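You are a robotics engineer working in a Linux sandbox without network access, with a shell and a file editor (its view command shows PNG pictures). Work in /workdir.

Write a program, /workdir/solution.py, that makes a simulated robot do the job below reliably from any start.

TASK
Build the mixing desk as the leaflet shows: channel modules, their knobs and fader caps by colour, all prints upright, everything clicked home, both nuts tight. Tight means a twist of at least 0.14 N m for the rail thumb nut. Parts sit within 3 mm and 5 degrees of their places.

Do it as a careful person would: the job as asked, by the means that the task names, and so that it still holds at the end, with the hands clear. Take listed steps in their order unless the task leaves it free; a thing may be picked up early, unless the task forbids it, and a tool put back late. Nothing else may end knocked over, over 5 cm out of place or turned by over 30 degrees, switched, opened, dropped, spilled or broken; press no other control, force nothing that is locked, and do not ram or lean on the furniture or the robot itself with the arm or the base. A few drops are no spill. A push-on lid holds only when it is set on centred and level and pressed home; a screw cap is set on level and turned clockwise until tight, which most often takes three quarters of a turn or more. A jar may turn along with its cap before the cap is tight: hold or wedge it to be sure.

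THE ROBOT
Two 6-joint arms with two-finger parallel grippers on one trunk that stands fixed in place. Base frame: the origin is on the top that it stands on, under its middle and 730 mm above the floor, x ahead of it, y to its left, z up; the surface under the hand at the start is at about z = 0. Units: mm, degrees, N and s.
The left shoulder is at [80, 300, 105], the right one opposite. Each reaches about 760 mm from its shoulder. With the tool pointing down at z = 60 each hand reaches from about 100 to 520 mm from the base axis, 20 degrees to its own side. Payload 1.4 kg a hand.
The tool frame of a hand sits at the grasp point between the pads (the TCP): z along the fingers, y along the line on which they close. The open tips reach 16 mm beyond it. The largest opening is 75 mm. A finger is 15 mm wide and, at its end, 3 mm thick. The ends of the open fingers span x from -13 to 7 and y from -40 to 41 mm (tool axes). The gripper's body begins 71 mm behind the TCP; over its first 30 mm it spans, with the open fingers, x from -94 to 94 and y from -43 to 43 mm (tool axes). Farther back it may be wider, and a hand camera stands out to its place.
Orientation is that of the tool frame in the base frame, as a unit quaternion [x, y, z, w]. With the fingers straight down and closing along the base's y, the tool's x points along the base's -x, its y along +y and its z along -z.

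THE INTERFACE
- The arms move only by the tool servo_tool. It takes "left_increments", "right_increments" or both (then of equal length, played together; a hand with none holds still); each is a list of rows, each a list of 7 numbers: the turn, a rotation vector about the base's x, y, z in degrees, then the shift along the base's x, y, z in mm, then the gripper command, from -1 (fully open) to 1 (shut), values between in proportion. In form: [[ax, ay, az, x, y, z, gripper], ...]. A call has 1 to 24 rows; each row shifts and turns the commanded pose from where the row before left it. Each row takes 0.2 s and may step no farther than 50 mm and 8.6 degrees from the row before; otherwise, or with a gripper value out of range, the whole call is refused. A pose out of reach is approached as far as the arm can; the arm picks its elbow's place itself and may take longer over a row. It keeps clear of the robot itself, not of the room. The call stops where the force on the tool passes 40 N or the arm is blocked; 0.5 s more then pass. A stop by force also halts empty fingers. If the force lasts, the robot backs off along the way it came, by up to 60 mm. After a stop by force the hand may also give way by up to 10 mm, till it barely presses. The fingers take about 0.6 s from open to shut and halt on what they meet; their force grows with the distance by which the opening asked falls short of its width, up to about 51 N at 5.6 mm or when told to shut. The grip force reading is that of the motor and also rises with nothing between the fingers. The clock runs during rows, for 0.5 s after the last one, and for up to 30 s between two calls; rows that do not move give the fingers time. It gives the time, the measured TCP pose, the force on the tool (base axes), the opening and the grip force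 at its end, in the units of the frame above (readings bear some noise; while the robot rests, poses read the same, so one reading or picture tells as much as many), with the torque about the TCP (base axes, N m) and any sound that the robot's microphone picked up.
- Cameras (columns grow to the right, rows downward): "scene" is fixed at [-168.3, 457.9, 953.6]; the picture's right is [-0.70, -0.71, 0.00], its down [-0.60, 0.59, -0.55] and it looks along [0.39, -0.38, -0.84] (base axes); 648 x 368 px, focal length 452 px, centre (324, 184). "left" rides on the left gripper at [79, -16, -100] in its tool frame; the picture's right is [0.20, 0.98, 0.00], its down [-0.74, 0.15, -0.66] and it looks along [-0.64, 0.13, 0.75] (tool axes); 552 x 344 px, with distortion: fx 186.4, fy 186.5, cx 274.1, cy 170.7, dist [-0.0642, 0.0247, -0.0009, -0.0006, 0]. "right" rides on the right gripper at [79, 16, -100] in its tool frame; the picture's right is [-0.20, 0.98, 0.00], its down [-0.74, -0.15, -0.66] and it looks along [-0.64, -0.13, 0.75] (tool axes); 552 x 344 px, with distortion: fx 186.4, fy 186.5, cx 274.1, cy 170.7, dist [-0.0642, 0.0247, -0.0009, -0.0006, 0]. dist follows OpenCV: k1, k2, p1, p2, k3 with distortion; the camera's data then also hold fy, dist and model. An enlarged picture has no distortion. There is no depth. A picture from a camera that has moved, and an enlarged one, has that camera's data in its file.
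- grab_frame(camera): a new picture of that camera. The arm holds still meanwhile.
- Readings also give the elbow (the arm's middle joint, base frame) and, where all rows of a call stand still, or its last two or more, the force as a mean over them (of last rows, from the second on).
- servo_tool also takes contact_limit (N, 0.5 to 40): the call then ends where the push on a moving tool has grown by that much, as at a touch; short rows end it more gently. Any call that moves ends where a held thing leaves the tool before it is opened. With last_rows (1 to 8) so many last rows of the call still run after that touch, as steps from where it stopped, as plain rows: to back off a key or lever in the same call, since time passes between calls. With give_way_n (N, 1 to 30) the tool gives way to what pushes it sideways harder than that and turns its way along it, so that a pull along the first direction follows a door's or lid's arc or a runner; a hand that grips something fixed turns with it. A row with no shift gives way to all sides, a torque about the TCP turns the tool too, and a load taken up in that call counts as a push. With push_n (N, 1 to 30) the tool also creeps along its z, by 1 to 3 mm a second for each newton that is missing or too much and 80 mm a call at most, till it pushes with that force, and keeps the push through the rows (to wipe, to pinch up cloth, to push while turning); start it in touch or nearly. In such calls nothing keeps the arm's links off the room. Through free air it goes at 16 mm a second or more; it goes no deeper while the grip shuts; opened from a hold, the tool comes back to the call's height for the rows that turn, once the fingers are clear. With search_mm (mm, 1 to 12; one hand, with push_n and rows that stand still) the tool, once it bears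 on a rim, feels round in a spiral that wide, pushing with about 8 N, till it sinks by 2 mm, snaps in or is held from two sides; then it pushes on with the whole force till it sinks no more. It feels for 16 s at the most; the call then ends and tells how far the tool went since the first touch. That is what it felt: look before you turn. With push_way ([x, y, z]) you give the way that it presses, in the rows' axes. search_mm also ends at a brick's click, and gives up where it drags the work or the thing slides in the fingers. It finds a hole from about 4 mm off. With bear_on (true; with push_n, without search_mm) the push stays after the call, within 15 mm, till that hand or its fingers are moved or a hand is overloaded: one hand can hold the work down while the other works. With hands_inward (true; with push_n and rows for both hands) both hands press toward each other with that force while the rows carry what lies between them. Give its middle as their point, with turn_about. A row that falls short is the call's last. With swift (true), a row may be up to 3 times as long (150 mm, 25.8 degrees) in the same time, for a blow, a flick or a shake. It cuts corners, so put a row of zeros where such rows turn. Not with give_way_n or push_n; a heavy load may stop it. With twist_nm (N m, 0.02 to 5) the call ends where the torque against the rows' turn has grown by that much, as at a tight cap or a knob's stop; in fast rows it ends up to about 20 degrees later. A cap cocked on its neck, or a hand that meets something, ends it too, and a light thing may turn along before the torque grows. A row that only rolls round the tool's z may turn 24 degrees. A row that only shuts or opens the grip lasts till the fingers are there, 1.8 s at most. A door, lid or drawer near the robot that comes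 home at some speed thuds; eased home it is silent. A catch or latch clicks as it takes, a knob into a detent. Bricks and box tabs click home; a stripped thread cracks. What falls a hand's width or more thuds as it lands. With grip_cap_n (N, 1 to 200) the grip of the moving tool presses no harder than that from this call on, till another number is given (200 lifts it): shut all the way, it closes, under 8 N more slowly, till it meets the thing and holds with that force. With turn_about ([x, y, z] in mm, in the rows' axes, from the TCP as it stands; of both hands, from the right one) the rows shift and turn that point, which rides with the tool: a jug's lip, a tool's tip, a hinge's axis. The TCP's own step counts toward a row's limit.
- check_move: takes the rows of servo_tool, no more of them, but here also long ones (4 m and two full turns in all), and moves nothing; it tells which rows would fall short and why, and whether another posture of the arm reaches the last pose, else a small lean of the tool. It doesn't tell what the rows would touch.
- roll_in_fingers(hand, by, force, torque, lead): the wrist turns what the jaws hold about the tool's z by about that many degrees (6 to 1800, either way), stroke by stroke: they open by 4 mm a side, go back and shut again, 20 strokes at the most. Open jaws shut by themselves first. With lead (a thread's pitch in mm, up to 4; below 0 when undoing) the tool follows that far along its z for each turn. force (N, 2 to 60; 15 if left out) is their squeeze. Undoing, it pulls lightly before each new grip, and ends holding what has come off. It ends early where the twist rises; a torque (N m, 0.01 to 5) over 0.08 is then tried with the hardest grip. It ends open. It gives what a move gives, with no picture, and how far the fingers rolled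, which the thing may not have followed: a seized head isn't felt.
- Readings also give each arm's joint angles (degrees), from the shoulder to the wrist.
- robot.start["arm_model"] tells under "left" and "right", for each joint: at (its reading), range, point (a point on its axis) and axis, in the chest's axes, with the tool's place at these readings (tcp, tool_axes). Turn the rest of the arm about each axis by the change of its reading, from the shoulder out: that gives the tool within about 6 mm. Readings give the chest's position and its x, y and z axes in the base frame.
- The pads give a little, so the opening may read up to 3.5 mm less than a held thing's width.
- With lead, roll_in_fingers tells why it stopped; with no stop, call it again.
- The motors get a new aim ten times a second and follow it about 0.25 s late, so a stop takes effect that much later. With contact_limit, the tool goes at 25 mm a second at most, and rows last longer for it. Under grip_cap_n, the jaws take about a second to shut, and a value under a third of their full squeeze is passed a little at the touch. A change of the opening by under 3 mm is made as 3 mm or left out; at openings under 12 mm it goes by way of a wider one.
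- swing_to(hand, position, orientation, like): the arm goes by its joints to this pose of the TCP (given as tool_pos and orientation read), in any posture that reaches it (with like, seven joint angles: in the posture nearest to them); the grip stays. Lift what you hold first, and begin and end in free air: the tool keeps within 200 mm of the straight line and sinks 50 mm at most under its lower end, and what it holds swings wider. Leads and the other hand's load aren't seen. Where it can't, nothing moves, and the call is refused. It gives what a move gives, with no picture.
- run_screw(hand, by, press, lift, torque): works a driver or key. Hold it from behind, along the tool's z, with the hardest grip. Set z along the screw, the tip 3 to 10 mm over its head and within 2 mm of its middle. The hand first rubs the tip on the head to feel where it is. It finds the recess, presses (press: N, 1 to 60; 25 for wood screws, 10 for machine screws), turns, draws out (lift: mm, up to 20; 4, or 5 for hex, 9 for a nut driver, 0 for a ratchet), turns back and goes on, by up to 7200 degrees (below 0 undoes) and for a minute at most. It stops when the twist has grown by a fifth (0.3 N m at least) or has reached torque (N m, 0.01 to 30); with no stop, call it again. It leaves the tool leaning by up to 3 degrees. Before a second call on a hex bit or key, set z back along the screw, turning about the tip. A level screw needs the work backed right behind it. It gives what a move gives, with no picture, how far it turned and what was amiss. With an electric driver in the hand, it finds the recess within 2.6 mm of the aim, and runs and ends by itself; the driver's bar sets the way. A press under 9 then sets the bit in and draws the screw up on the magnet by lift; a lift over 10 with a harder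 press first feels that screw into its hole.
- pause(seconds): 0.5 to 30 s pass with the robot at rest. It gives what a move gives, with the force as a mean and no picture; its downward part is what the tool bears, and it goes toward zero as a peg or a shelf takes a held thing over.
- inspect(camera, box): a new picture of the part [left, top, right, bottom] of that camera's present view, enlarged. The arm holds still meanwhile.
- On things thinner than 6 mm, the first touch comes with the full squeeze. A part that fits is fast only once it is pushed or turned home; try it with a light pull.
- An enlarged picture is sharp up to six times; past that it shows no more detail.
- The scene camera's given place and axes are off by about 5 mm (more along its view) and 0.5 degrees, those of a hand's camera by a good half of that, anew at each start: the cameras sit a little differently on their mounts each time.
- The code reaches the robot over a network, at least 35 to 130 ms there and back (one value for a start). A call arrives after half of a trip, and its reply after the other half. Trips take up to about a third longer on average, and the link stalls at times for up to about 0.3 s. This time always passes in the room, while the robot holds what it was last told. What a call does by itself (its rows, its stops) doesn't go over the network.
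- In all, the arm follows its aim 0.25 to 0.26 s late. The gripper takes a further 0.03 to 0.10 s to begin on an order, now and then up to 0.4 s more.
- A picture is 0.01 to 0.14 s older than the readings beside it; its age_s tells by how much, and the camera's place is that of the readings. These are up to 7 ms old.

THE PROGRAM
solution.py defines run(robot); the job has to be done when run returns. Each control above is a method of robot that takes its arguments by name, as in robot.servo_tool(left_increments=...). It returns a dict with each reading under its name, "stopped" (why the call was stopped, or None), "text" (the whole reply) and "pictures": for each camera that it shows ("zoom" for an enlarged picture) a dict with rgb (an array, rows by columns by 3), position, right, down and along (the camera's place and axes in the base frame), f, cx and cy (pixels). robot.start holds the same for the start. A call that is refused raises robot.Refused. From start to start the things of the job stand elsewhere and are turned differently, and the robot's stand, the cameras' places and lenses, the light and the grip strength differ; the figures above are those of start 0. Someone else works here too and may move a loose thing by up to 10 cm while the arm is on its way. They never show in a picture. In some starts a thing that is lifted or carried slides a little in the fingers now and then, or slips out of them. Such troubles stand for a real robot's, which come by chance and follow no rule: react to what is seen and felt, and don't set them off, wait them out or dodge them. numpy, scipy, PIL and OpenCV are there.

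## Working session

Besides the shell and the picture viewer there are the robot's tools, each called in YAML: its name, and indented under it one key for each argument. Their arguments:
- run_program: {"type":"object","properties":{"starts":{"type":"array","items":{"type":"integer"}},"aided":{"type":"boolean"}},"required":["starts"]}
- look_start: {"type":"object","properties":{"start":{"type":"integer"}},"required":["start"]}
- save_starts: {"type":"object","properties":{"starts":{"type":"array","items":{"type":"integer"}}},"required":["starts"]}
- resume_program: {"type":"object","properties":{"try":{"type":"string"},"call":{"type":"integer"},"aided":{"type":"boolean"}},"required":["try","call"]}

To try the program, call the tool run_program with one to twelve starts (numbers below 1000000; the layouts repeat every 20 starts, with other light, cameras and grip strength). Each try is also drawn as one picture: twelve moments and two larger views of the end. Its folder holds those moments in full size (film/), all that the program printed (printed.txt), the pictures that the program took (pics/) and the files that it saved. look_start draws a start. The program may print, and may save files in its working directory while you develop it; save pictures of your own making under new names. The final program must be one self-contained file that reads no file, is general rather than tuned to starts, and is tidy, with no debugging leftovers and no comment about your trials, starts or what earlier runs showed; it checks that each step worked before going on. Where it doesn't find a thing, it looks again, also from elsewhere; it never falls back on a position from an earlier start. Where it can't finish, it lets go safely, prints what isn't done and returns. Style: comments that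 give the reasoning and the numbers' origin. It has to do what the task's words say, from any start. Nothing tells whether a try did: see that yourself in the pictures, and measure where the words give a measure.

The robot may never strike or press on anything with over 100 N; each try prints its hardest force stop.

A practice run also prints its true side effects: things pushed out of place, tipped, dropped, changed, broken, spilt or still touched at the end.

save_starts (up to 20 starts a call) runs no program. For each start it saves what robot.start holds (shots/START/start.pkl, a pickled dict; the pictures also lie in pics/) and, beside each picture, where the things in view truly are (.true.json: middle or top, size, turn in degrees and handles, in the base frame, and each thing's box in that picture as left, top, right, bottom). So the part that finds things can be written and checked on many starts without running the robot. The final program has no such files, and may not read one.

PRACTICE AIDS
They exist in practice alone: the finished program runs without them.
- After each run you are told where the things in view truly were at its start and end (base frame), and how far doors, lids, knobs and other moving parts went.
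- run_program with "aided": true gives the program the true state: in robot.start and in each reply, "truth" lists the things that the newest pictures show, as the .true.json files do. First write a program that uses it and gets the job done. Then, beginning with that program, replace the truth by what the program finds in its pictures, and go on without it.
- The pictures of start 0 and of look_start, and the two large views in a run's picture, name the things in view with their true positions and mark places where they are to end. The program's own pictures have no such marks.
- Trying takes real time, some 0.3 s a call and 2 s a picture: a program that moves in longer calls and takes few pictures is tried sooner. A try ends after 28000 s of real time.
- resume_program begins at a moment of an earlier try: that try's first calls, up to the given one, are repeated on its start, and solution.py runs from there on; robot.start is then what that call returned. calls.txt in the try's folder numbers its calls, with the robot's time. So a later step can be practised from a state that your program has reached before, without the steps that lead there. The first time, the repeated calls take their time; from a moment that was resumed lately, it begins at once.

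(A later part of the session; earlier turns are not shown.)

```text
truly, at the start (base frame, mm): module clamp rail middle [140.0, 55.0, 18.0], turned 117.0 degrees; red channel module middle [379.0, 396.0, 34.0], turned -90.0 degrees; red channel knob middle [249.0, -179.0, 19.0], turned 60.0 degrees; red fader cap middle [193.0, 209.0, 18.0], turned 174.0 degrees; green channel module middle [379.0, 457.0, 34.0], turned -90.0 degrees; yellow channel module middle [379.0, 274.0, 34.0], turned -90.0 degrees; green channel knob middle [182.0, -82.0, 19.0], turned 80.0 degrees; green fader cap middle [200.0, 357.0, 18.0], turned -102.0 degrees; yellow fader cap middle [145.0, 473.0, 8.0], turned 29.0 degrees; blue channel module middle [379.0, 335.0, 34.0], turned -90.0 degrees; blue channel knob middle [180.0, -220.0, 19.0], turned -1.0 degrees; blue fader cap middle [175.0, 404.0, 18.0], turned 6.0 degrees; yellow channel knob middle [226.0, -293.0, 9.0], turned 161.0 degrees; rail thumb nut middle [389.0, -109.0, 18.0], turned 86.0 degrees; rail thumb nut middle [407.0, -192.0, 18.0], turned 155.0 degrees; level meter module middle [433.0, -133.0, 29.0], turned -90.0 degrees
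truly, at the end (base frame, mm): module clamp rail middle [140.0, 55.0, 18.0], turned 117.0 degrees; red channel module middle [379.0, 396.0, 34.0], turned -90.0 degrees; red channel knob middle [249.0, -179.0, 19.0], turned 60.0 degrees; red fader cap middle [193.0, 209.0, 18.0], turned 174.0 degrees; green channel module middle [379.0, 457.0, 34.0], turned -90.0 degrees; yellow channel module middle [379.0, 274.0, 34.0], turned -90.0 degrees; green channel knob middle [182.0, -82.0, 19.0], turned 80.0 degrees; yellow fader cap middle [145.0, 473.0, 8.0], turned 29.0 degrees; blue channel module middle [379.0, 335.0, 34.0], turned -90.0 degrees; blue channel knob middle [180.0, -220.0, 19.0], turned -1.0 degrees; yellow channel knob middle [226.0, -293.0, 9.0], turned 161.0 degrees; rail thumb nut middle [389.0, -109.0, 18.0], turned 86.0 degrees; rail thumb nut middle [407.0, -192.0, 18.0], turned 155.0 degrees; level meter module middle [433.0, -133.0, 29.0], turned -90.0 degrees; stub aerial middle [353.0, -245.0, 59.0], turned -90.0 degrees; headphone level knob middle [291.0, -110.0, 19.0], turned -173.0 degrees
Traceback (most recent call last):
  File "solution.py", line 3, in run
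    def run(robot): trial(robot)
                    ~~~~~^^^^^^^
  File "/workdir/dev/tracer.py", line 105, in trial
    try: core.run(Proxy(robot)) if job is None else job.assemble()
         ~~~~~~~~^^^^^^^^^^^^^^
  File "/workdir/src/70_job.py", line 419, in run
    job.build()
    ~~~~~~~~~^^
  File "/workdir/src/70_job.py", line 396, in build
    self.survey(self.parts, np.zeros(3), (300, 600), SEARCHES[:2])
    ~~~~~~~~~~~^^^^^^^^^^^^^^^^^^^^^^^^^^^^^^^^^^^^^^^^^^^^^^^^^^^
  File "/workdir/dev/tracer.py", line 7, in g
    r=f(s,*a,**k)
  File "/workdir/src/55_blobs.py", line 172, in survey
    self.identify(arm, view, thorough)
    ~~~~~~~~~~~~~^^^^^^^^^^^^^^^^^^^^^
  File "/workdir/src/55_blobs.py", line 136, in identify
    part, found = recognise(view, blob, [p for p in parts if p.long], self.floor, thorough)
                  ~~~~~~~~~^^^^^^^^^^^^^^^^^^^^^^^^^^^^^^^^^^^^^^^^^^^^^^^^^^^^^^^^^^^^^^^^
  File "/workdir/src/55_blobs.py", line 101, in recognise
    best = best_fit(part, view, guesses(part, blob, view, floor, stage(part)))
                                                                 ~~~~~^^^^^^
  File "/workdir/src/55_blobs.py", line 97, in <lambda>
    lambda part: leaning * bool(blob.tone or thorough) * (part.shape.radius < 44))
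                 ~~~~~~~~~~~~~~~~~~~~~~~~~~~~~~~~~~~~~~^~~~~~~~~~~~~~~~~~~~~~~~~~
TypeError: can't multiply sequence by non-int of type 'numpy.bool'

start 114: the program crashed; ended at 108 s after 49 calls; force stops 0; side effects: none; picture: runs/029_start114/film.png
truly, at the start (base frame, mm): module clamp rail middle [174.0, -44.0, 10.0], turned 87.0 degrees; red channel module middle [429.0, 46.0, 34.0], turned -90.0 degrees; red channel knob middle [273.0, -513.0, 19.0], turned -90.0 degrees; red fader cap middle [304.0, -66.0, 18.0], turned 179.0 degrees; green channel module middle [429.0, 107.0, 34.0], turned -90.0 degrees; yellow channel module middle [429.0, -76.0, 34.0], turned -90.0 degrees; green channel knob middle [234.0, -486.0, 19.0], turned 59.0 degrees; green fader cap middle [270.0, -12.0, 18.0], turned 157.0 degrees; yellow fader cap middle [317.0, 84.0, 18.0], turned 176.0 degrees; blue channel module middle [429.0, -15.0, 34.0], turned -90.0 degrees; blue channel knob middle [221.0, -532.0, 19.0], turned -149.0 degrees; blue fader cap middle [253.0, 68.0, 18.0], turned 45.0 degrees; rail thumb nut middle [431.0, -453.0, 18.0], turned -161.0 degrees; rail thumb nut middle [403.0, -535.0, 18.0], turned -90.0 degrees; level meter module middle [557.0, -508.0, 27.0], turned -5.0 degrees; plug-in battery pack middle [518.0, -614.0, 29.0], turned 73.0 degrees
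truly, at the end (base frame, mm): module clamp rail middle [174.0, -44.0, 10.0], turned 87.0 degrees; red channel module middle [429.0, 46.0, 34.0], turned -90.0 degrees; red channel knob middle [273.0, -513.0, 19.0], turned -90.0 degrees; red fader cap middle [304.0, -66.0, 18.0], turned 179.0 degrees; green channel module middle [429.0, 107.0, 34.0], turned -90.0 degrees; yellow channel module middle [429.0, -76.0, 34.0], turned -90.0 degrees; green channel knob middle [234.0, -486.0, 19.0], turned 59.0 degrees; green fader cap middle [270.0, -12.0, 18.0], turned 157.0 degrees; yellow fader cap middle [317.0, 84.0, 18.0], turned 176.0 degrees; blue channel module middle [429.0, -15.0, 34.0], turned -90.0 degrees; blue channel knob middle [221.0, -532.0, 19.0], turned -149.0 degrees; blue fader cap middle [253.0, 68.0, 18.0], turned 45.0 degrees; yellow channel knob middle [244.0, -627.0, 19.0], turned -152.0 degrees; rail thumb nut middle [431.0, -453.0, 18.0], turned -161.0 degrees; rail thumb nut middle [403.0, -535.0, 18.0], turned -90.0 degrees; level meter module middle [557.0, -508.0, 27.0], turned -5.0 degrees
Traceback (most recent call last):
  File "solution.py", line 3, in run
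    def run(robot): trial(robot)
                    ~~~~~^^^^^^^
  File "/workdir/dev/tracer.py", line 105, in trial
    try: core.run(Proxy(robot)) if job is None else job.assemble()
         ~~~~~~~~^^^^^^^^^^^^^^
  File "/workdir/src/70_job.py", line 419, in run
    job.build()
    ~~~~~~~~~^^
  File "/workdir/src/70_job.py", line 396, in build
    self.survey(self.parts, np.zeros(3), (300, 600), SEARCHES[:2])
    ~~~~~~~~~~~^^^^^^^^^^^^^^^^^^^^^^^^^^^^^^^^^^^^^^^^^^^^^^^^^^^
  File "/workdir/dev/tracer.py", line 7, in g
    r=f(s,*a,**k)
  File "/workdir/src/55_blobs.py", line 172, in survey
    self.identify(arm, view, thorough)
    ~~~~~~~~~~~~~^^^^^^^^^^^^^^^^^^^^^
  File "/workdir/src/55_blobs.py", line 136, in identify
    part, found = recognise(view, blob, [p for p in parts if p.long], self.floor, thorough)
                  ~~~~~~~~~^^^^^^^^^^^^^^^^^^^^^^^^^^^^^^^^^^^^^^^^^^^^^^^^^^^^^^^^^^^^^^^^
  File "/workdir/src/55_blobs.py", line 101, in recognise
    best = best_fit(part, view, guesses(part, blob, view, floor, stage(part)))
                                                                 ~~~~~^^^^^^
  File "/workdir/src/55_blobs.py", line 97, in <lambda>
    lambda part: leaning * bool(blob.tone or thorough) * (part.shape.radius < 44))
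                 ~~~~~~~~~~~~~~~~~~~~~~~~~~~~~~~~~~~~~~^~~~~~~~~~~~~~~~~~~~~~~~~~
TypeError: can't multiply sequence by non-int of type 'numpy.bool'

start 115: the program crashed; ended at 92 s after 48 calls; force stops 0; side effects: none; picture: runs/029_start115/film.png
truly, at the start (base frame, mm): module clamp rail middle [194.0, -40.0, 17.0], turned -105.0 degrees; red channel module middle [429.0, 246.0, 34.0], turned -90.0 degrees; red channel knob middle [237.0, -290.0, 19.0], turned 31.0 degrees; green channel module middle [429.0, 307.0, 34.0], turned -90.0 degrees; yellow channel module middle [429.0, 124.0, 34.0], turned -90.0 degrees; green channel knob middle [273.0, -266.0, 19.0], turned -90.0 degrees; green fader cap middle [277.0, 185.0, 18.0], turned -152.0 degrees; yellow fader cap middle [262.0, 283.0, 18.0], turned -94.0 degrees; blue channel module middle [429.0, 185.0, 34.0], turned -90.0 degrees; blue channel knob middle [282.0, -354.0, 19.0], turned -88.0 degrees; blue fader cap middle [225.0, 232.0, 18.0], turned -4.0 degrees; yellow channel knob middle [283.0, -439.0, 9.0], turned 40.0 degrees; rail thumb nut middle [384.0, -294.0, 18.0], turned -144.0 degrees; rail thumb nut middle [428.0, -327.0, 18.0], turned 129.0 degrees; level meter module middle [483.0, -283.0, 29.0], turned -90.0 degrees; plug-in battery pack middle [525.0, -478.0, 19.0], turned 28.0 degrees
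truly, at the end (base frame, mm): module clamp rail middle [194.0, -40.0, 17.0], turned -105.0 degrees; red channel module middle [429.0, 246.0, 34.0], turned -90.0 degrees; red channel knob middle [237.0, -290.0, 19.0], turned 31.0 degrees; red fader cap middle [224.0, 85.0, 18.0], turned 64.0 degrees; green channel module middle [429.0, 307.0, 34.0], turned -90.0 degrees; yellow channel module middle [429.0, 124.0, 34.0], turned -90.0 degrees; green channel knob middle [273.0, -266.0, 19.0], turned -90.0 degrees; green fader cap middle [277.0, 185.0, 18.0], turned -152.0 degrees; yellow fader cap middle [262.0, 283.0, 18.0], turned -94.0 degrees; blue channel module middle [429.0, 185.0, 34.0], turned -90.0 degrees; blue channel knob middle [282.0, -354.0, 19.0], turned -88.0 degrees; blue fader cap middle [225.0, 232.0, 18.0], turned -4.0 degrees; yellow channel knob middle [283.0, -439.0, 9.0], turned 40.0 degrees; rail thumb nut middle [384.0, -294.0, 18.0], turned -144.0 degrees; rail thumb nut middle [428.0, -327.0, 18.0], turned 129.0 degrees; level meter module middle [483.0, -283.0, 29.0], turned -90.0 degrees
Traceback (most recent call last):
  File "solution.py", line 3, in run
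    def run(robot): trial(robot)
                    ~~~~~^^^^^^^
  File "/workdir/dev/tracer.py", line 105, in trial
    try: core.run(Proxy(robot)) if job is None else job.assemble()
         ~~~~~~~~^^^^^^^^^^^^^^
  File "/workdir/src/70_job.py", line 419, in run
    job.build()
    ~~~~~~~~~^^
  File "/workdir/src/70_job.py", line 396, in build
    self.survey(self.parts, np.zeros(3), (300, 600), SEARCHES[:2])
    ~~~~~~~~~~~^^^^^^^^^^^^^^^^^^^^^^^^^^^^^^^^^^^^^^^^^^^^^^^^^^^
  File "/workdir/dev/tracer.py", line 7, in g
    r=f(s,*a,**k)
  File "/workdir/src/55_blobs.py", line 172, in survey
    self.identify(arm, view, thorough)
    ~~~~~~~~~~~~~^^^^^^^^^^^^^^^^^^^^^
  File "/workdir/src/55_blobs.py", line 136, in identify
    part, found = recognise(view, blob, [p for p in parts if p.long], self.floor, thorough)
                  ~~~~~~~~~^^^^^^^^^^^^^^^^^^^^^^^^^^^^^^^^^^^^^^^^^^^^^^^^^^^^^^^^^^^^^^^^
  File "/workdir/src/55_blobs.py", line 101, in recognise
    best = best_fit(part, view, guesses(part, blob, view, floor, stage(part)))
                                                                 ~~~~~^^^^^^
  File "/workdir/src/55_blobs.py", line 97, in <lambda>
    lambda part: leaning * bool(blob.tone or thorough) * (part.shape.radius < 44))
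                 ~~~~~~~~~~~~~~~~~~~~~~~~~~~~~~~~~~~~~~^~~~~~~~~~~~~~~~~~~~~~~~~~
TypeError: can't multiply sequence by non-int of type 'numpy.bool'

start 116: the program crashed; ended at 97 s after 50 calls; force stops 0; side effects: none; picture: runs/029_start116/film.png
truly, at the start (base frame, mm): module clamp rail middle [180.0, -123.0, 17.0], turned -131.0 degrees; red channel module middle [429.0, 246.0, 34.0], turned -90.0 degrees; red channel knob middle [195.0, -328.0, 9.0], turned -86.0 degrees; red fader cap middle [224.0, 116.0, 18.0], turned -49.0 degrees; green channel module middle [429.0, 307.0, 34.0], turned -90.0 degrees; yellow channel module middle [429.0, 124.0, 34.0], turned -90.0 degrees; green channel knob middle [199.0, -266.0, 9.0], turned 20.0 degrees; green fader cap middle [199.0, 229.0, 14.0], turned -55.0 degrees; yellow fader cap middle [295.0, 287.0, 18.0], turned 4.0 degrees; blue channel module middle [429.0, 185.0, 34.0], turned -90.0 degrees; blue channel knob middle [273.0, -360.0, 19.0], turned -90.0 degrees; blue fader cap middle [293.0, 246.0, 18.0], turned -100.0 degrees; yellow channel knob middle [230.0, -416.0, 19.0], turned 82.0 degrees; rail thumb nut middle [370.0, -254.0, 18.0], turned 0.0 degrees; rail thumb nut middle [411.0, -359.0, 18.0], turned -135.0 degrees; level meter module middle [448.0, -282.0, 25.0], turned -135.0 degrees
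truly, at the end (base frame, mm): module clamp rail middle [180.0, -123.0, 17.0], turned -131.0 degrees; red channel module middle [429.0, 246.0, 34.0], turned -90.0 degrees; red channel knob middle [195.0, -328.0, 9.0], turned -86.0 degrees; red fader cap middle [224.0, 116.0, 18.0], turned -49.0 degrees; green channel module middle [429.0, 307.0, 34.0], turned -90.0 degrees; yellow channel module middle [429.0, 124.0, 34.0], turned -90.0 degrees; green channel knob middle [199.0, -266.0, 9.0], turned 20.0 degrees; green fader cap middle [199.0, 229.0, 14.0], turned -55.0 degrees; yellow fader cap middle [295.0, 287.0, 18.0], turned 4.0 degrees; blue channel module middle [429.0, 185.0, 34.0], turned -90.0 degrees; blue channel knob middle [273.0, -360.0, 19.0], turned -90.0 degrees; blue fader cap middle [293.0, 246.0, 18.0], turned -100.0 degrees; yellow channel knob middle [230.0, -416.0, 19.0], turned 82.0 degrees; rail thumb nut middle [370.0, -254.0, 18.0], turned 0.0 degrees; rail thumb nut middle [411.0, -359.0, 18.0], turned -135.0 degrees; level meter module middle [448.0, -282.0, 25.0], turned -135.0 degrees
Traceback (most recent call last):
  File "solution.py", line 3, in run
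    def run(robot): trial(robot)
                    ~~~~~^^^^^^^
  File "/workdir/dev/tracer.py", line 105, in trial
    try: core.run(Proxy(robot)) if job is None else job.assemble()
         ~~~~~~~~^^^^^^^^^^^^^^
  File "/workdir/src/70_job.py", line 419, in run
    job.build()
    ~~~~~~~~~^^
  File "/workdir/src/70_job.py", line 396, in build
    self.survey(self.parts, np.zeros(3), (300, 600), SEARCHES[:2])
    ~~~~~~~~~~~^^^^^^^^^^^^^^^^^^^^^^^^^^^^^^^^^^^^^^^^^^^^^^^^^^^
  File "/workdir/dev/tracer.py", line 7, in g
    r=f(s,*a,**k)
  File "/workdir/src/55_blobs.py", line 172, in survey
    self.identify(arm, view, thorough)
    ~~~~~~~~~~~~~^^^^^^^^^^^^^^^^^^^^^
  File "/workdir/src/55_blobs.py", line 136, in identify
    part, found = recognise(view, blob, [p for p in parts if p.long], self.floor, thorough)
                  ~~~~~~~~~^^^^^^^^^^^^^^^^^^^^^^^^^^^^^^^^^^^^^^^^^^^^^^^^^^^^^^^^^^^^^^^^
  File "/workdir/src/55_blobs.py", line 101, in recognise
    best = best_fit(part, view, guesses(part, blob, view, floor, stage(part)))
                                                                 ~~~~~^^^^^^
  File "/workdir/src/55_blobs.py", line 97, in <lambda>
    lambda part: leaning * bool(blob.tone or thorough) * (part.shape.radius < 44))
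                 ~~~~~~~~~~~~~~~~~~~~~~~~~~~~~~~~~~~~~~^~~~~~~~~~~~~~~~~~~~~~~~~~
TypeError: can't multiply sequence by non-int of type 'numpy.bool'

start 117: the program crashed; ended at 86 s after 46 calls; force stops 0; side effects: none; picture: runs/029_start117/film.png
truly, at the start (base frame, mm): module clamp rail middle [132.0, 22.0, 16.0], turned 73.0 degrees; red channel module middle [379.0, 396.0, 34.0], turned -90.0 degrees; red channel knob middle [179.0, -184.0, 19.0], turned 78.0 degrees; red fader cap middle [143.0, 312.0, 13.0], turned -62.0 degrees; green channel module middle [379.0, 457.0, 34.0], turned -90.0 degrees; yellow channel module middle [379.0, 274.0, 34.0], turned -90.0 degrees; green channel knob middle [210.0, -136.0, 19.0], turned 8.0 degrees; green fader cap middle [217.0, 329.0, 18.0], turned 131.0 degrees; yellow fader cap middle [182.0, 439.0, 18.0], turned 1.0 degrees; blue channel module middle [379.0, 335.0, 34.0], turned -90.0 degrees; blue channel knob middle [223.0, -210.0, 19.0], turned -90.0 degrees; blue fader cap middle [133.0, 394.0, 8.0], turned 153.0 degrees; yellow channel knob middle [245.0, -294.0, 9.0], turned -76.0 degrees; rail thumb nut middle [374.0, -144.0, 18.0], turned -105.0 degrees; rail thumb nut middle [343.0, -203.0, 18.0], turned 41.0 degrees; level meter module middle [433.0, -133.0, 29.0], turned -90.0 degrees
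truly, at the end (base frame, mm): module clamp rail middle [132.0, 22.0, 16.0], turned 73.0 degrees; red channel module middle [379.0, 396.0, 34.0], turned -90.0 degrees; red channel knob middle [179.0, -184.0, 19.0], turned 78.0 degrees; red fader cap middle [143.0, 312.0, 13.0], turned -62.0 degrees; green channel module middle [379.0, 457.0, 34.0], turned -90.0 degrees; yellow channel module middle [379.0, 274.0, 34.0], turned -90.0 degrees; green channel knob middle [210.0, -136.0, 19.0], turned 8.0 degrees; green fader cap middle [217.0, 329.0, 18.0], turned 131.0 degrees; yellow fader cap middle [182.0, 439.0, 18.0], turned 1.0 degrees; blue channel module middle [379.0, 335.0, 34.0], turned -90.0 degrees; blue channel knob middle [223.0, -210.0, 19.0], turned -90.0 degrees; blue fader cap middle [133.0, 394.0, 8.0], turned 153.0 degrees; yellow channel knob middle [245.0, -294.0, 9.0], turned -76.0 degrees; rail thumb nut middle [374.0, -144.0, 18.0], turned -105.0 degrees; rail thumb nut middle [343.0, -203.0, 18.0], turned 41.0 degrees; level meter module middle [433.0, -133.0, 29.0], turned -90.0 degrees
Traceback (most recent call last):
  File "solution.py", line 3, in run
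    def run(robot): trial(robot)
                    ~~~~~^^^^^^^
  File "/workdir/dev/tracer.py", line 105, in trial
    try: core.run(Proxy(robot)) if job is None else job.assemble()
         ~~~~~~~~^^^^^^^^^^^^^^
  File "/workdir/src/70_job.py", line 419, in run
    job.build()
    ~~~~~~~~~^^
  File "/workdir/src/70_job.py", line 396, in build
    self.survey(self.parts, np.zeros(3), (300, 600), SEARCHES[:2])
    ~~~~~~~~~~~^^^^^^^^^^^^^^^^^^^^^^^^^^^^^^^^^^^^^^^^^^^^^^^^^^^
  File "/workdir/dev/tracer.py", line 7, in g
    r=f(s,*a,**k)
  File "/workdir/src/55_blobs.py", line 172, in survey
    self.identify(arm, view, thorough)
    ~~~~~~~~~~~~~^^^^^^^^^^^^^^^^^^^^^
  File "/workdir/src/55_blobs.py", line 136, in identify
    part, found = recognise(view, blob, [p for p in parts if p.long], self.floor, thorough)
                  ~~~~~~~~~^^^^^^^^^^^^^^^^^^^^^^^^^^^^^^^^^^^^^^^^^^^^^^^^^^^^^^^^^^^^^^^^
  File "/workdir/src/55_blobs.py", line 101, in recognise
    best = best_fit(part, view, guesses(part, blob, view, floor, stage(part)))
                                                                 ~~~~~^^^^^^
  File "/workdir/src/55_blobs.py", line 97, in <lambda>
    lambda part: leaning * bool(blob.tone or thorough) * (part.shape.radius < 44))
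                 ~~~~~~~~~~~~~~~~~~~~~~~~~~~~~~~~~~~~~~^~~~~~~~~~~~~~~~~~~~~~~~~~
TypeError: can't multiply sequence by non-int of type 'numpy.bool'

start 119: the program crashed; ended at 95 s after 49 calls; force stops 0; side effects: none; picture: runs/029_start119/film.png
truly, at the start (base frame, mm): module clamp rail middle [113.0, -58.0, 10.0], turned 86.0 degrees; red channel module middle [379.0, 246.0, 34.0], turned -90.0 degrees; red channel knob middle [186.0, -309.0, 19.0], turned 67.0 degrees; red fader cap middle [243.0, 124.0, 18.0], turned -82.0 degrees; green channel module middle [379.0, 307.0, 34.0], turned -90.0 degrees; yellow channel module middle [379.0, 124.0, 34.0], turned -90.0 degrees; green fader cap middle [142.0, 166.0, 8.0], turned 30.0 degrees; yellow fader cap middle [223.0, 355.0, 8.0], turned -86.0 degrees; blue channel module middle [379.0, 185.0, 34.0], turned -90.0 degrees; blue channel knob middle [145.0, -349.0, 9.0], turned -77.0 degrees; blue fader cap middle [147.0, 262.0, 13.0], turned 120.0 degrees; yellow channel knob middle [253.0, -428.0, 19.0], turned -62.0 degrees; rail thumb nut middle [353.0, -275.0, 18.0], turned -90.0 degrees; rail thumb nut middle [379.0, -312.0, 18.0], turned 178.0 degrees; level meter module middle [433.0, -283.0, 29.0], turned -90.0 degrees; plug-in battery pack middle [474.0, -413.0, 26.0], turned -58.0 degrees
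truly, at the end (base frame, mm): module clamp rail middle [113.0, -58.0, 10.0], turned 86.0 degrees; red channel module middle [379.0, 246.0, 34.0], turned -90.0 degrees; red channel knob middle [186.0, -309.0, 19.0], turned 67.0 degrees; red fader cap middle [243.0, 124.0, 18.0], turned -82.0 degrees; green channel module middle [379.0, 307.0, 34.0], turned -90.0 degrees; yellow channel module middle [379.0, 124.0, 34.0], turned -90.0 degrees; green channel knob middle [126.0, -245.0, 9.0], turned 44.0 degrees; green fader cap middle [142.0, 166.0, 8.0], turned 30.0 degrees; yellow fader cap middle [223.0, 355.0, 8.0], turned -86.0 degrees; blue channel module middle [379.0, 185.0, 34.0], turned -90.0 degrees; blue channel knob middle [145.0, -349.0, 9.0], turned -77.0 degrees; blue fader cap middle [147.0, 262.0, 13.0], turned 120.0 degrees; yellow channel knob middle [253.0, -428.0, 19.0], turned -62.0 degrees; rail thumb nut middle [353.0, -275.0, 18.0], turned -90.0 degrees; rail thumb nut middle [379.0, -312.0, 18.0], turned 178.0 degrees; level meter module middle [433.0, -283.0, 29.0], turned -90.0 degrees
Traceback (most recent call last):
  File "solution.py", line 3, in run
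    def run(robot): trial(robot)
                    ~~~~~^^^^^^^
  File "/workdir/dev/tracer.py", line 105, in trial
    try: core.run(Proxy(robot)) if job is None else job.assemble()
         ~~~~~~~~^^^^^^^^^^^^^^
  File "/workdir/src/70_job.py", line 419, in run
    job.build()
    ~~~~~~~~~^^
  File "/workdir/src/70_job.py", line 396, in build
    self.survey(self.parts, np.zeros(3), (300, 600), SEARCHES[:2])
    ~~~~~~~~~~~^^^^^^^^^^^^^^^^^^^^^^^^^^^^^^^^^^^^^^^^^^^^^^^^^^^
  File "/workdir/dev/tracer.py", line 7, in g
    r=f(s,*a,**k)
  File "/workdir/src/55_blobs.py", line 172, in survey
    self.identify(arm, view, thorough)
    ~~~~~~~~~~~~~^^^^^^^^^^^^^^^^^^^^^
  File "/workdir/src/55_blobs.py", line 136, in identify
    part, found = recognise(view, blob, [p for p in parts if p.long], self.floor, thorough)
                  ~~~~~~~~~^^^^^^^^^^^^^^^^^^^^^^^^^^^^^^^^^^^^^^^^^^^^^^^^^^^^^^^^^^^^^^^^
  File "/workdir/src/55_blobs.py", line 101, in recognise
    best = best_fit(part, view, guesses(part, blob, view, floor, stage(part)))
                                                                 ~~~~~^^^^^^
  File "/workdir/src/55_blobs.py", line 97, in <lambda>
    lambda part: leaning * bool(blob.tone or thorough) * (part.shape.radius < 44))
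                 ~~~~~~~~~~~~~~~~~~~~~~~~~~~~~~~~~~~~~~^~~~~~~~~~~~~~~~~~~~~~~~~~
TypeError: can't multiply sequence by non-int of type 'numpy.bool'
```

```bash
cd /workdir; cat src/55_blobs.py; diff -r bak_028 src | grep -v '^[<>]' | head -60; cat dev/load.py
```

```text
# --------------------------------------------------------------------------
# Searching for parts
# --------------------------------------------------------------------------

# middle: a point at the height of the board that lines up with it; way: its long axis.
Blob = namedtuple("Blob", "tone middle way radius")
# One search after another: how far round the likeliest place, and whether it is thorough.
SEARCHES = ((160, False), (160, True), (2000, True))


def blobs(view, wanted, thorough):
    """Patches of paint, then clusters of edges, that no known thing explains.

    wanted tells which points of the table are of interest. A thorough search
    also looks at what lies on top of known things.
    """
    rows, columns = np.indices(view.size[::-1])
    ground = at_height(view.eye, view.rays(np.c_[columns.ravel(), rows.ravel()]), BOARD)
    ground = ground.reshape(view.rgb.shape)
    free, lines = wanted(ground), np.zeros(ground.shape[:2], np.uint8)
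    for shape, T in view.blockers:
        if shape is FURNITURE or thorough and shape.marks:
            edges = view.edges(shape, T)
            half = edges.across[:, ::-1] * (1, -1) * (norm(edges.gain) * edges.length / 2)[:, None]
            ends = np.stack([edges.pixel - half, edges.pixel + half], 1)
            cv2.polylines(lines, np.rint(ends).astype(np.int32), False, 1, 7)
        else:
            # The robot's own parts are modelled more roughly than the kit.
            margin = disc(3 if shape.marks else 9)
            free &= cv2.dilate(view.covered((s, T) for s in shape.solids), margin) == 0
    masks = {tone: mask & free for tone, mask in view.tones.items()}
    change = np.stack([cv2.Sobel(view.rgb, -1, k, 1 - k) / 8 for k in (0, 1)], -1)
    strength = norm(change).max(-1) / (cv2.blur(view.rgb.mean(-1), (7, 7)) + 20)
    masks[None] = (strength > 1.2 * CLEAR_EDGE) & free & (lines == 0)
    found = []
    for tone, mask in masks.items():
        mask = cv2.morphologyEx(mask.view(np.uint8), cv2.MORPH_CLOSE, disc(2 if tone else 4))
        count, labels = cv2.connectedComponents(cv2.morphologyEx(mask, cv2.MORPH_OPEN, disc(1)))
        for label in range(1, count):
            points = ground[labels == label][:, :2].astype(np.float32)
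            middle, sides, angle = cv2.minAreaRect(points)
            if len(points) >= 15 and min(sides) > 5 and max(sides) > 9:
                found.append(Blob(tone, np.r_[middle, BOARD], angle + 90 * (sides[1] > sides[0]),
                                  np.hypot(*sides) / 2))
    return found


def could_be(part, blob):
    """Whether paint and size allow it. Seen from above, a knob shows hardly any paint."""
    size = blob.radius / part.shape.radius
    if blob.tone:
        return blob.tone == part.tone and 0.35 < size < 2.2
    return ((part.tone not in TONES or isinstance(part, Knob))
            and (0.15 if part.long else 0.5) < size < 2.5)


def guesses(part, blob, view, floor, turns):
    """Poses in which the part, in one of these turns from upright, would make that blob."""
    axis = np.ptp(part.shape.corners, axis=0).argmax()
    ray, poses = unit(blob.middle - view.eye), []
    # Only a piece of a long part may have shown.
    slack = max(part.shape.radius - 15 - blob.radius, 0) * part.long
    shifts = np.linspace(-slack, slack, 1 + 2 * int(slack / 20 + 0.7)) * (slack > 6)
    for R, yaw in itertools.product(turns, range(0, 360, 180 if part.long else 30)):
        R = turn(Z, blob.way - 90 * axis + yaw) @ R
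        if all(abs(R - seen @ part.same).max((1, 2)).min() > 0.2 for seen in poses):
            poses.append(R)
    for R, shift in itertools.product(poses, shifts):
        rise = apply(part.lying(R, np.zeros(3)), part.shape.centre)[2]
        # Near the board's edge it may lie on either level.
        for ground in {floor.ground(view.eye + 7 * aside, ray, rise) for aside in (X, Y, -X, -Y)}:
            middle = at_height(view.eye, ray, ground + rise) + shift * turn(Z, blob.way)[:3, 0]
            yield part.lying(R, np.r_[middle[:2], ground])


def best_fit(part, view, poses):
    """Search roughly from each pose, then fit from the four that promise most."""
    spread, rough = leeway(1.5 + 130 / part.shape.radius, 2.5 + part.shape.radius / 16), []
    for T in poses:
        edges, pivot = view.edges(part.shape, T), apply(T, part.shape.centre)
        if len(edges.pixel) >= 12:
            z, share = search(view, edges, pivot, spread)
            rough.append(((share - 0.2) * edges.weight @ edges.length, nudge(spread @ z, pivot) @ T))
    rough.sort(key=lambda guess: -guess[0])
    fits = [part.marked_down(view, fit([(part.shape, T)], view, spread / 2)) for _, T in rough[:4]]
    return max(fits, key=merit, default=None)


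def recognise(view, blob, parts, floor, thorough):
    """The part that explains the blob best, with its fit. Upright is tried first, then the
    other ways to lie, and for painted parts or in a thorough search also leaning ones.
    A long part cannot lean far, and its outline would not tell by how much."""
    leaning = [turn(axis, angle) for axis in (X, Y) for angle in range(30, 360, 30)]
    stages = (lambda part: part.rests[:part.holder is None], lambda part: part.rests[1:],
              lambda part: leaning * bool(blob.tone or thorough) * (part.shape.radius < 44))
    found = []
    for stage in stages:
        for part in {id(p.shape): p for p in parts[::-1] if could_be(p, blob)}.values():
            best = best_fit(part, view, guesses(part, blob, view, floor, stage(part)))
            if (best and part.credible(view, best, 0.7) and part.wears_its_tone(view, best.T)
                    and weakest_side(view, part.shape, best.T) > 0.42):
                found.append((merit(best), part, best))
        if any(best.score > part.least_score + 0.1 for _, part, best in found):
            break
    return max(found, key=lambda entry: entry[0], default=(0, None, None))[1:]


class Scout(Bench):
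    """Finds the loose parts."""

    def missing(self):
        return [part for part in self.parts if part.T is None]

    def identify(self, arm, view, thorough):
        """Enlarge all that a wide view does not explain and try the missing parts on it.
        Only a thorough search looks on the desk, or for a part outside its holder."""
        def enlarged(point, radius):
            return arm.look(self.things(), point, radius + 15)

        for part in self.missing():
            if part.holder is not None and view.shows_well(place(part.holder)[None] + 20 * Z)[0]:
                zoom = enlarged(apply(part.holder, part.shape.centre), part.shape.radius)
                self.note(arm, part, zoom, fit([(part.shape, part.holder)], zoom, leeway(1, 1.5)),
                          view)
        for blob in blobs(view, self.in_reach, thorough):
            parts = [part for part in self.missing()
                     if could_be(part, blob) and (thorough or part.holder is None)]
            ray = unit(blob.middle - view.eye)
            middle = at_height(view.eye, ray, self.floor.ground(view.eye, ray, 8) + 8)
            if (view.hidden(middle[None])[0] or norm(middle - view.eye) > 450
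                    or middle[2] > 0 and not thorough):
                continue
            picture = view
            part, found = recognise(view, blob, [p for p in parts if p.long], self.floor, thorough)
            short = [p for p in parts if not p.long]
            if short and not part:
                picture = enlarged(middle, max(blob.radius, *(p.shape.radius for p in short)))
                part, found = recognise(picture, blob, short, self.floor, thorough)
            if part:
                self.note(arm, part, picture, found, view)

    def note(self, arm, part, picture, found, view):
        """Take down a part found in a picture, and strike it off the wide view."""
        if part.credible(picture, found, 0.7):
            part.adopt(picture, found, self.floor)
        if part.T is not None and (picture is view or not picture.inside(
                picture.project(apply(part.T, part.shape.corners))).all()):
            self.inspect(arm, part)
        if part.T is not None and self.clashes(part):
            part.forget()
        if part.T is not None:
            view.blockers.append((part.shape, part.T))

    def clashes(self, part):
        """Whether a sighting would put it well inside another thing."""
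        points = apply(part.T, part.skin)
        return any((shape.gaps(apply(inv(T), points)) < -4).mean() > 0.15
                   for shape, T in [(DESK, self.desk), *self.placed(but=part)])

    def survey(self, wanted, centre, size, searches=SEARCHES):
        """Search about a rectangle till the wanted parts are found."""
        def found():
            # A false sighting would keep the true part from being looked for, or hide another.
            for part in self.parts:
                self.confirm(part)
            return set(wanted).isdisjoint(self.missing())

        for margin, thorough in searches:
            for arm, view in self.sweep(centre, size, margin):
                self.identify(arm, view, thorough)
                if set(wanted).isdisjoint(self.missing()) and found():
                    return
            if found():
                return

    def inspect(self, arm, part):
        """Look at a part from where the arm is; forget its place if it is not there."""
        view = arm.look(self.things(but=part), part.middle, part.shape.radius + 12)
        if not part.study(view, self.floor):
            part.forget()
        return part.T is not None

    def confirm(self, part, views=0):
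        """Look at a loose part from so many new sides, and on till it is sure."""
        def elsewhere(q, eyes):
            aside = eyes - part.middle
            apart = [angle_between(aside[:, :2], bearing) for bearing in part.bearings]
            return ((angle_between(aside, Z) - 45) / 12) ** 2 - np.min(apart or [0], 0) / 25

        while part.T is not None and not part.seated and (views > 0 or not part.sure):
            arm, views = self.visit(part.middle, elsewhere, 220, but=part), views - 1
            part.bearings.append(place(arm.camera(arm.q))[:2] - part.middle[:2] if arm else X[:2])
            if arm:
                self.inspect(arm, part)

    def find(self, part):
        """Know where a part is and which way round."""
        self.confirm(part)
        if part.T is None:
            self.survey([part], part.last_seen, (100, 100))
        if part.T is None:
            # It may have been taken for another part of its colour.
            for other in self.parts:
                if other.tone == part.tone and not other.seated:
                    other.forget()
            raise Setback("it is not to be found")
diff -r bak_028/10_geometry.py src/10_geometry.py
92a93,96
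98a103
101c106
---
103c108
---
174,176c179,181
---
185c190
---
197c202
---
203c208
---
205c210
---
208c213
---
diff -r bak_028/20_shapes.py src/20_shapes.py
22c22
---
26c26
---
28c28
---
46c46
---
48c48
---
105c105
---
115c115
---
117c117
---
120a121,126
149,150c155,159
---
diff -r bak_028/30_vision.py src/30_vision.py
13c13
---
149c149
---
151c151
---
190c190
---
254,255c254
---
diff -r bak_028/45_parts.py src/45_parts.py
23a24,29
77a84,88
82,90c93,99
---
229c238
---
256a266,269
269,271d281
274c284,285
from core import *
def numbers(run): return sorted(int(os.path.basename(f)[:4]) for f in glob.glob(f'/workdir/runs/{run}/v/*.pkl'))
def load(run,n,blockers=()):
    d=pickle.load(open(f'/workdir/runs/{run}/v/{n:04d}.pkl','rb'))
    if 'png' in d: im=cv2.imdecode(d['png'],1)
    else: im=cv2.imread([x for x in sorted(glob.glob(f'/workdir/runs/{run}/pics/*.png')) if '/000_' not in x][numbers(run).index(n)])
    p=dict(d['pic'],rgb=im[...,::-1]);v=View(p,d['T'],[*blockers,(UPPER_ARM,d['frames'][1]),(hand_shape(round(d['opening']+1)),d['frames'][5])]);v.rgb/=d.get('cast',1);v.d=d;v.n=n;v.picture=p;return v
def bench(run,parts=()):
    s=int(run.split('start')[1])
    class Rb: start=pickle.load(open(f'/workdir/shots/{s%20}/start.pkl','rb'))
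    b=Planner(Rb,list(parts))
    for n in numbers(run):
        d=pickle.load(open(f'/workdir/runs/{run}/v/{n:04d}.pkl','rb'));a=b.arms[d['arm']=='right'];a.errors,a.stand,a.mount=d['errors'],d['stand'],d['mount'];a.cast=d.get('cast',np.ones(3))
    b.furnish();return b
def show_blobs(v,B,sc=1):
    im=draw(v,[],sc)
    for bl in B:
        u=v.project(bl.middle)*sc;r=bl.radius*v.focal[0]/((bl.middle-v.eye)@v.T[:3,2])*sc
        cv2.circle(im,u.astype(int),int(r),{'red':(0,0,255),'green':(0,255,0),'blue':(255,0,0),'yellow':(0,255,255),'orange':(0,128,255),None:(255,0,255)}[bl.tone],1)
    return im
def job_at(run,n):
    d=pickle.load(open(f'/workdir/runs/{run}/s/{n:04d}.pkl','rb'))
    class Rb: Refused=KeyError;start=pickle.load(open(f"/workdir/shots/{int(run.split('start')[1])%20}/start.pkl",'rb'))
    job=Job(Rb)
    for a,x in zip(job.arms,d['arms']): a.__dict__.update(x)
    for p,x in zip(job.parts,d['parts']): p.__dict__.update(x)
    job.__dict__.update(d['job']);job.arm=d['arm'] and job.arms[d['arm']=='right'];job.furnish();return job
def named(job,name): return [p for p in job.parts if p.name==name][0]
```

```bash
cd /workdir; cat src/60_planner.py
```

```text
# --------------------------------------------------------------------------
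# Choosing how to hold a part, and where to put it down for a better hold
# --------------------------------------------------------------------------

# Each open finger stands so far off the part. The hand comes in and leaves along its
# fingers by BACK.
FINGER_GAP, BACK = 4.5, 35.0

# Putting a part down on the way costs this much, and as much more each further time.
LAYOVER = 3
# The cost taken for a lie from which no hold leads straight to the seat.
DEAD_END = 18

# Millimetres and degrees kept in hand, since it is not known how a part will sit in the
# fingers, and even less how it will lie once it has been put down.
RESERVE, LYING_RESERVE = 1.5, 4.0

# Shutting fingers turn a part square to them from this far off (degrees); to come in so
# far askew they open by that much more (mm).
SKEW, SKEW_ROOM = 25, 7

# direct: whether it leads straight to the seat. skew: by how much the tool is off square.
Plan = namedtuple("Plan", "cost arm tool width direct skew room", defaults=(False, HERE, 0))
NO_PLAN = Plan(np.inf, None, None, None)


def open_for(width):
    return np.minimum(np.rint(width + 2 * FINGER_GAP), WIDEST)


def way_out(part, holds):
    """How far the hand has to draw back till its tips have left the part."""
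    return np.maximum(BACK, TIP + 8 - apply(inv(holds), part.shape.corners)[..., 2].min(-1))


def backed(tools, by):
    moved = tools.copy()
    moved[..., :3, 3] -= np.asarray(by)[..., None] * tools[..., :3, 2]
    return moved


class Planner(Scout):
    """Costs are on one scale: 1 is as bad as a hand that leans by 30 degrees."""

    def posture_cost(self, arm, tools, *others, reserve=RESERVE):
        """The cost of tool poses, if the arm reaches them and the others that go with them."""
        q = np.array([arm.joints(T) for T in (tools, *others)])
        spare, lean = spare_range(q).min(0), angle_between(tools[..., :3, 2], -Z)
        # A stretched elbow turns far for a small step outwards.
        cost = ((lean / 30) ** 2 + (np.maximum(8 - spare, 0) / 6) ** 2
                + (np.maximum(60 - q[..., 2].min(0), 0) / 20) ** 2)
        return np.where((spare > reserve) & (lean < 68 - reserve), cost, np.inf)

    def crowding(self, arm, room, tools, widths, reserve=RESERVE):
        """The cost of how near the open hand comes to other things."""
        gaps, openings = np.zeros(len(tools)), open_for(widths)
        for opening in np.unique(openings):
            these = openings == opening
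            gaps[these] = arm.clearance(room, arm.joints(tools[these]),
                                        hand_balls(opening, arm.sign))
        return np.where(gaps > reserve - 2, (np.maximum(8 - gaps, 0) / 4) ** 2, np.inf)

    def site(self, arm, room, part, T, holds, toll, reserve=RESERVE):
        """For each hold, the least cost of having the part at T, and the tool's pose for it.

        There the hand comes and goes both empty and, from above, with the part.
        """
        tools = T @ np.array(part.same)[:, None] @ holds.T
        away = backed(tools, way_out(part, holds.T))
        raised = at(0, 0, part.lift) @ tools
        cost = toll + self.posture_cost(arm, tools, away, raised, reserve=reserve)
        # The clearance takes longest, so only the easiest postures are tried for it.
        order = np.argsort(cost, None)[:np.isfinite(cost).sum()]
        result = np.full(cost.shape, np.inf)
        for batch in np.array_split(order, range(150, len(order), 150)):
            k = np.unravel_index(batch, cost.shape)
            result[k] = cost[k] + np.maximum(*(
                self.crowding(arm, room, T[k], holds.width[k[1]], reserve) for T in (tools, away)))
            if len(batch) and cost[k][-1] > result.min() + 4:
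                break
        turns = result.argmin(0), np.arange(len(holds.T))
        return result[turns], tools[turns]

    def seating(self, arm, room, part, holds, reserve=RESERVE):
        """The same for its seat. There a leaning hand pushes less truly, and the camera should
        have a quarter of the desk in the half of its picture that the hand leaves free."""
        tools = part.goal @ np.array(part.same)[:, None] @ holds.T
        x, y, z = np.moveaxis(apply(inv(tools @ arm.mount) @ self.desk, DESK_TOP[::7]), -1, 0)
        shown = ((abs(x) < 1.3 * z) & (-0.9 * z < y) & (y < 0.2 * z)).mean(-1)
        steep = np.maximum(angle_between(tools[..., :3, 2], -Z) - 30, 0)
        toll = 2 * np.maximum(1 - 4 * shown, 0) + (steep / 13) ** 2
        return self.site(arm, room, part, part.goal, holds, toll, reserve)

    def direct(self, part, T, rooms, seatings, reserve=RESERVE):
        """The best way to take the part from a pose straight to its seat."""
        plans = []
        for arm, room, toll in zip(self.arms, rooms, seatings):
            cost, tools = self.site(arm, room, part, T, part.holds, toll, reserve)
            k = cost.argmin()
            plans.append(Plan(cost[k], arm, tools[k], part.holds.width[k], True))
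        return min(plans, key=lambda plan: plan.cost)

    def attitudes(self, arm, part, hold, width):
        """For each rest, the best way to let go of it: cost, rest, and the tool's pose with
        the part's middle over the origin and all just clear of the plane z = 0."""
        hand = hand_balls(open_for(width), arm.sign)
        for rest in part.rests[not part.stands:]:
            options = []
            for same, lean in itertools.product(part.same, range(0, part.lean + 1, 8)):
                T = part.lying(rest @ same, np.zeros(3))
                middle = apply(T, part.shape.centre)
                upright = swing((T @ hold)[:3, 2], -Z)
                if norm(upright) - lean > 64:
                    continue
                leaned = nudge(np.r_[unit(upright) * min(lean, norm(upright)), 0, 0, 0], middle) @ T
                rise = max(1 - apply(leaned, part.skin)[:, 2].min(),
                           2 - (apply(leaned @ hold, hand[:, :3])[:, 2] - hand[:, 3]).min())
                options.append(((max(norm(upright) - lean, 0) / 35) ** 2 + (lean / 20) ** 2
                                + (rise / 6) ** 2, T, at(0, 0, rise) @ leaned @ hold))
            if options:
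                yield min(options, key=lambda option: option[0])

    def onward(self, part, lying, moves, seatings):
        """For each move of a lying part, about what it would then cost to take it to its seat."""
        tools, costs = lying @ np.array(part.same)[:, None] @ part.holds.T, []
        for arm, toll in zip(self.arms, seatings):
            rating = toll + (angle_between(tools[..., :3, 2], -Z) / 25) ** 2
            k = np.unravel_index(np.argsort(rating, None)[:36:3], rating.shape)
            costs.append(toll[k[1]] + self.posture_cost(arm, moves[:, None] @ tools[k],
                                                        reserve=LYING_RESERVE))
        return np.hstack(costs).min(1)

    def spots(self, arm, room, part, lying, tool, width, seatings):
        """Free, flat places to let go in that attitude, as costs and moves from the origin.
        Those come first from which the way on is easy."""
        points = np.mgrid[-280:120:25, -560:561:25, :1].reshape(3, -1).T.astype(float)
        points[:, 2] = room.height_at(points)
        points = points[(points[:, 2] <= BOARD + 1) & (room.gaps(points + 16 * Z, np.zeros(1)) > 24)]
        moves = np.array([at(point) for point in points])[:, None] @ turn(Z, np.arange(0, 360, 30))
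        moves = moves.reshape(-1, 4, 4)
        tools = moves @ tool
        cost = self.posture_cost(arm, tools, backed(tools, BACK), at(0, 0, part.lift) @ tools)
        cost += ((norm((place(moves) - place(arm.stand))[:, :2]) - 330) / 200) ** 2
        best = np.argsort(cost)[:min(np.isfinite(cost).sum(), 1200)]
        onward = np.minimum(self.onward(part, lying, moves[best], seatings), DEAD_END)
        # Leave room for the fingers all round, and for a part that tumbles or rolls.
        outline = apply(lying, part.skin)[::5] * (1, 1, 0)
        outline = np.vstack([outline, outline + 14 * unit(outline)])
        for k in best[np.argsort(cost[best] + onward)]:
            if np.ptp(room.height_at(apply(moves[k], outline))) < 1:
                crowding = self.crowding(arm, room, tools[k][None], np.array([width]))[0]
                if np.isfinite(crowding):
                    yield cost[k] + crowding / 4, moves[k]

    def layover(self, arm, part, hold, width, rooms, seatings):
        """Where to put down a part so held that the next hold serves better."""
        room, best = rooms[self.arms.index(arm)], NO_PLAN
        for cost, lying, tool in sorted(self.attitudes(arm, part, hold, width), key=lambda a: a[0]):
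            cost += LAYOVER * (part.layovers + 1)
            spots = self.spots(arm, room, part, lying, tool, width, seatings)
            for more, move in itertools.islice(spots, 0, 16 * (cost < best.cost), 5):
                # Failing a way on to the seat, a lie nearer to upright is a gain.
                if cost + more < best.cost:
                    onward = self.direct(part, move @ lying, rooms, seatings, LYING_RESERVE).cost
                    onward = min(onward, DEAD_END + angle_between(lying[:3, 2], Z) / 6)
                    if cost + more + onward < best.cost:
                        best = Plan(cost + more + onward, arm, move @ tool, width)
        return best

    def outlook(self, part, whim):
        """Each arm's room, and its costs of seating the part by each hold. With a whim, chance
        has a say, so that a hold that has failed is not chosen again and again."""
        rooms = [self.room(arm, but=part) for arm in self.arms]
        return rooms, [self.seating(arm, room, part, part.holds)[0] + part.holds.cost
                       + whim * self.chance.exponential(1, len(part.holds.T))
                       for arm, room in zip(self.arms, rooms)]

    def askew(self, part, rooms):
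        """The last resort: a hold anywhere on the faces that can be pinched, and not square."""
        chance, holds, skews = self.chance, [], []
        for k in chance.integers(len(part.pinches), size=6000):
            middle, axis, width, cost = part.pinches[k]
            aside = np.cross(axis, chance.normal(0, part.shape.radius / 4, 3))
            pads = middle + aside + np.outer((-1, 1), axis) * (width / 2 - 2.5)
            hold = pinching(middle + aside, axis, chance.uniform(0, 360), chance.choice((0, 180)), 2)
            off = chance.uniform(-SKEW, SKEW, 3) * (1, 0, 1) * chance.uniform()
            skew = nudge(np.r_[off, 0, 0, 0], (TIP - 2) * Z)
            if (part.shape.gaps(pads).max() < -2 and part.clears(hold, width + 2) > -0.5
                    and part.clears(hold @ skew, open_for(width + SKEW_ROOM)) > 2):
                holds.append((hold @ skew, width + SKEW_ROOM, cost / 3 + (norm(off) / 12) ** 2))
                skews.append(skew)
        holds, plans = Holds(*map(np.array, zip(*holds))), []
        for arm, room in zip(self.arms, rooms):
            cost, tools = self.site(arm, room, part, part.T, holds, holds.cost)
            k = cost.argmin()
            plans.append(Plan(cost[k], arm, tools[k], holds.width[k] - SKEW_ROOM, False, skews[k],
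                              SKEW_ROOM))
        return min(plans, key=lambda plan: plan.cost)

    def choose(self, part, whim):
        """The arm and the tool's pose to pick the part up with."""
        rooms, seatings = self.outlook(part, whim)
        best, holds = self.direct(part, part.T, rooms, seatings), part.holds
        if best.cost < LAYOVER * (part.layovers + 1) + 2:
            return best
        offers = []
        for arm, room in zip(self.arms, rooms):
            toll = holds.cost + whim * self.chance.exponential(1, len(holds.T))
            cost, tools = self.site(arm, room, part, part.T, holds, toll)
            for k in np.argsort(cost)[:min(24, np.isfinite(cost).sum())]:
                # A first, quick rating: by how far from upright the part would then lie.
                gains = [more + angle_between(lying[:3, 2], Z) / 15
                         for more, lying, _ in self.attitudes(arm, part, holds.T[k], holds.width[k])]
                offers.append((cost[k] + min(gains, default=np.inf), cost[k], arm, tools[k], k))
        for _, cost, arm, tool, k in sorted(offers, key=lambda offer: offer[0])[:3]:
            cost += self.layover(arm, part, holds.T[k], holds.width[k], rooms, seatings).cost
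            if cost < best.cost:
                best = Plan(cost, arm, tool, holds.width[k])
        if not np.isfinite(best.cost):
            best = self.askew(part, rooms)
        if not np.isfinite(best.cost):
            raise Setback("no hand can get at it")
        return best
```

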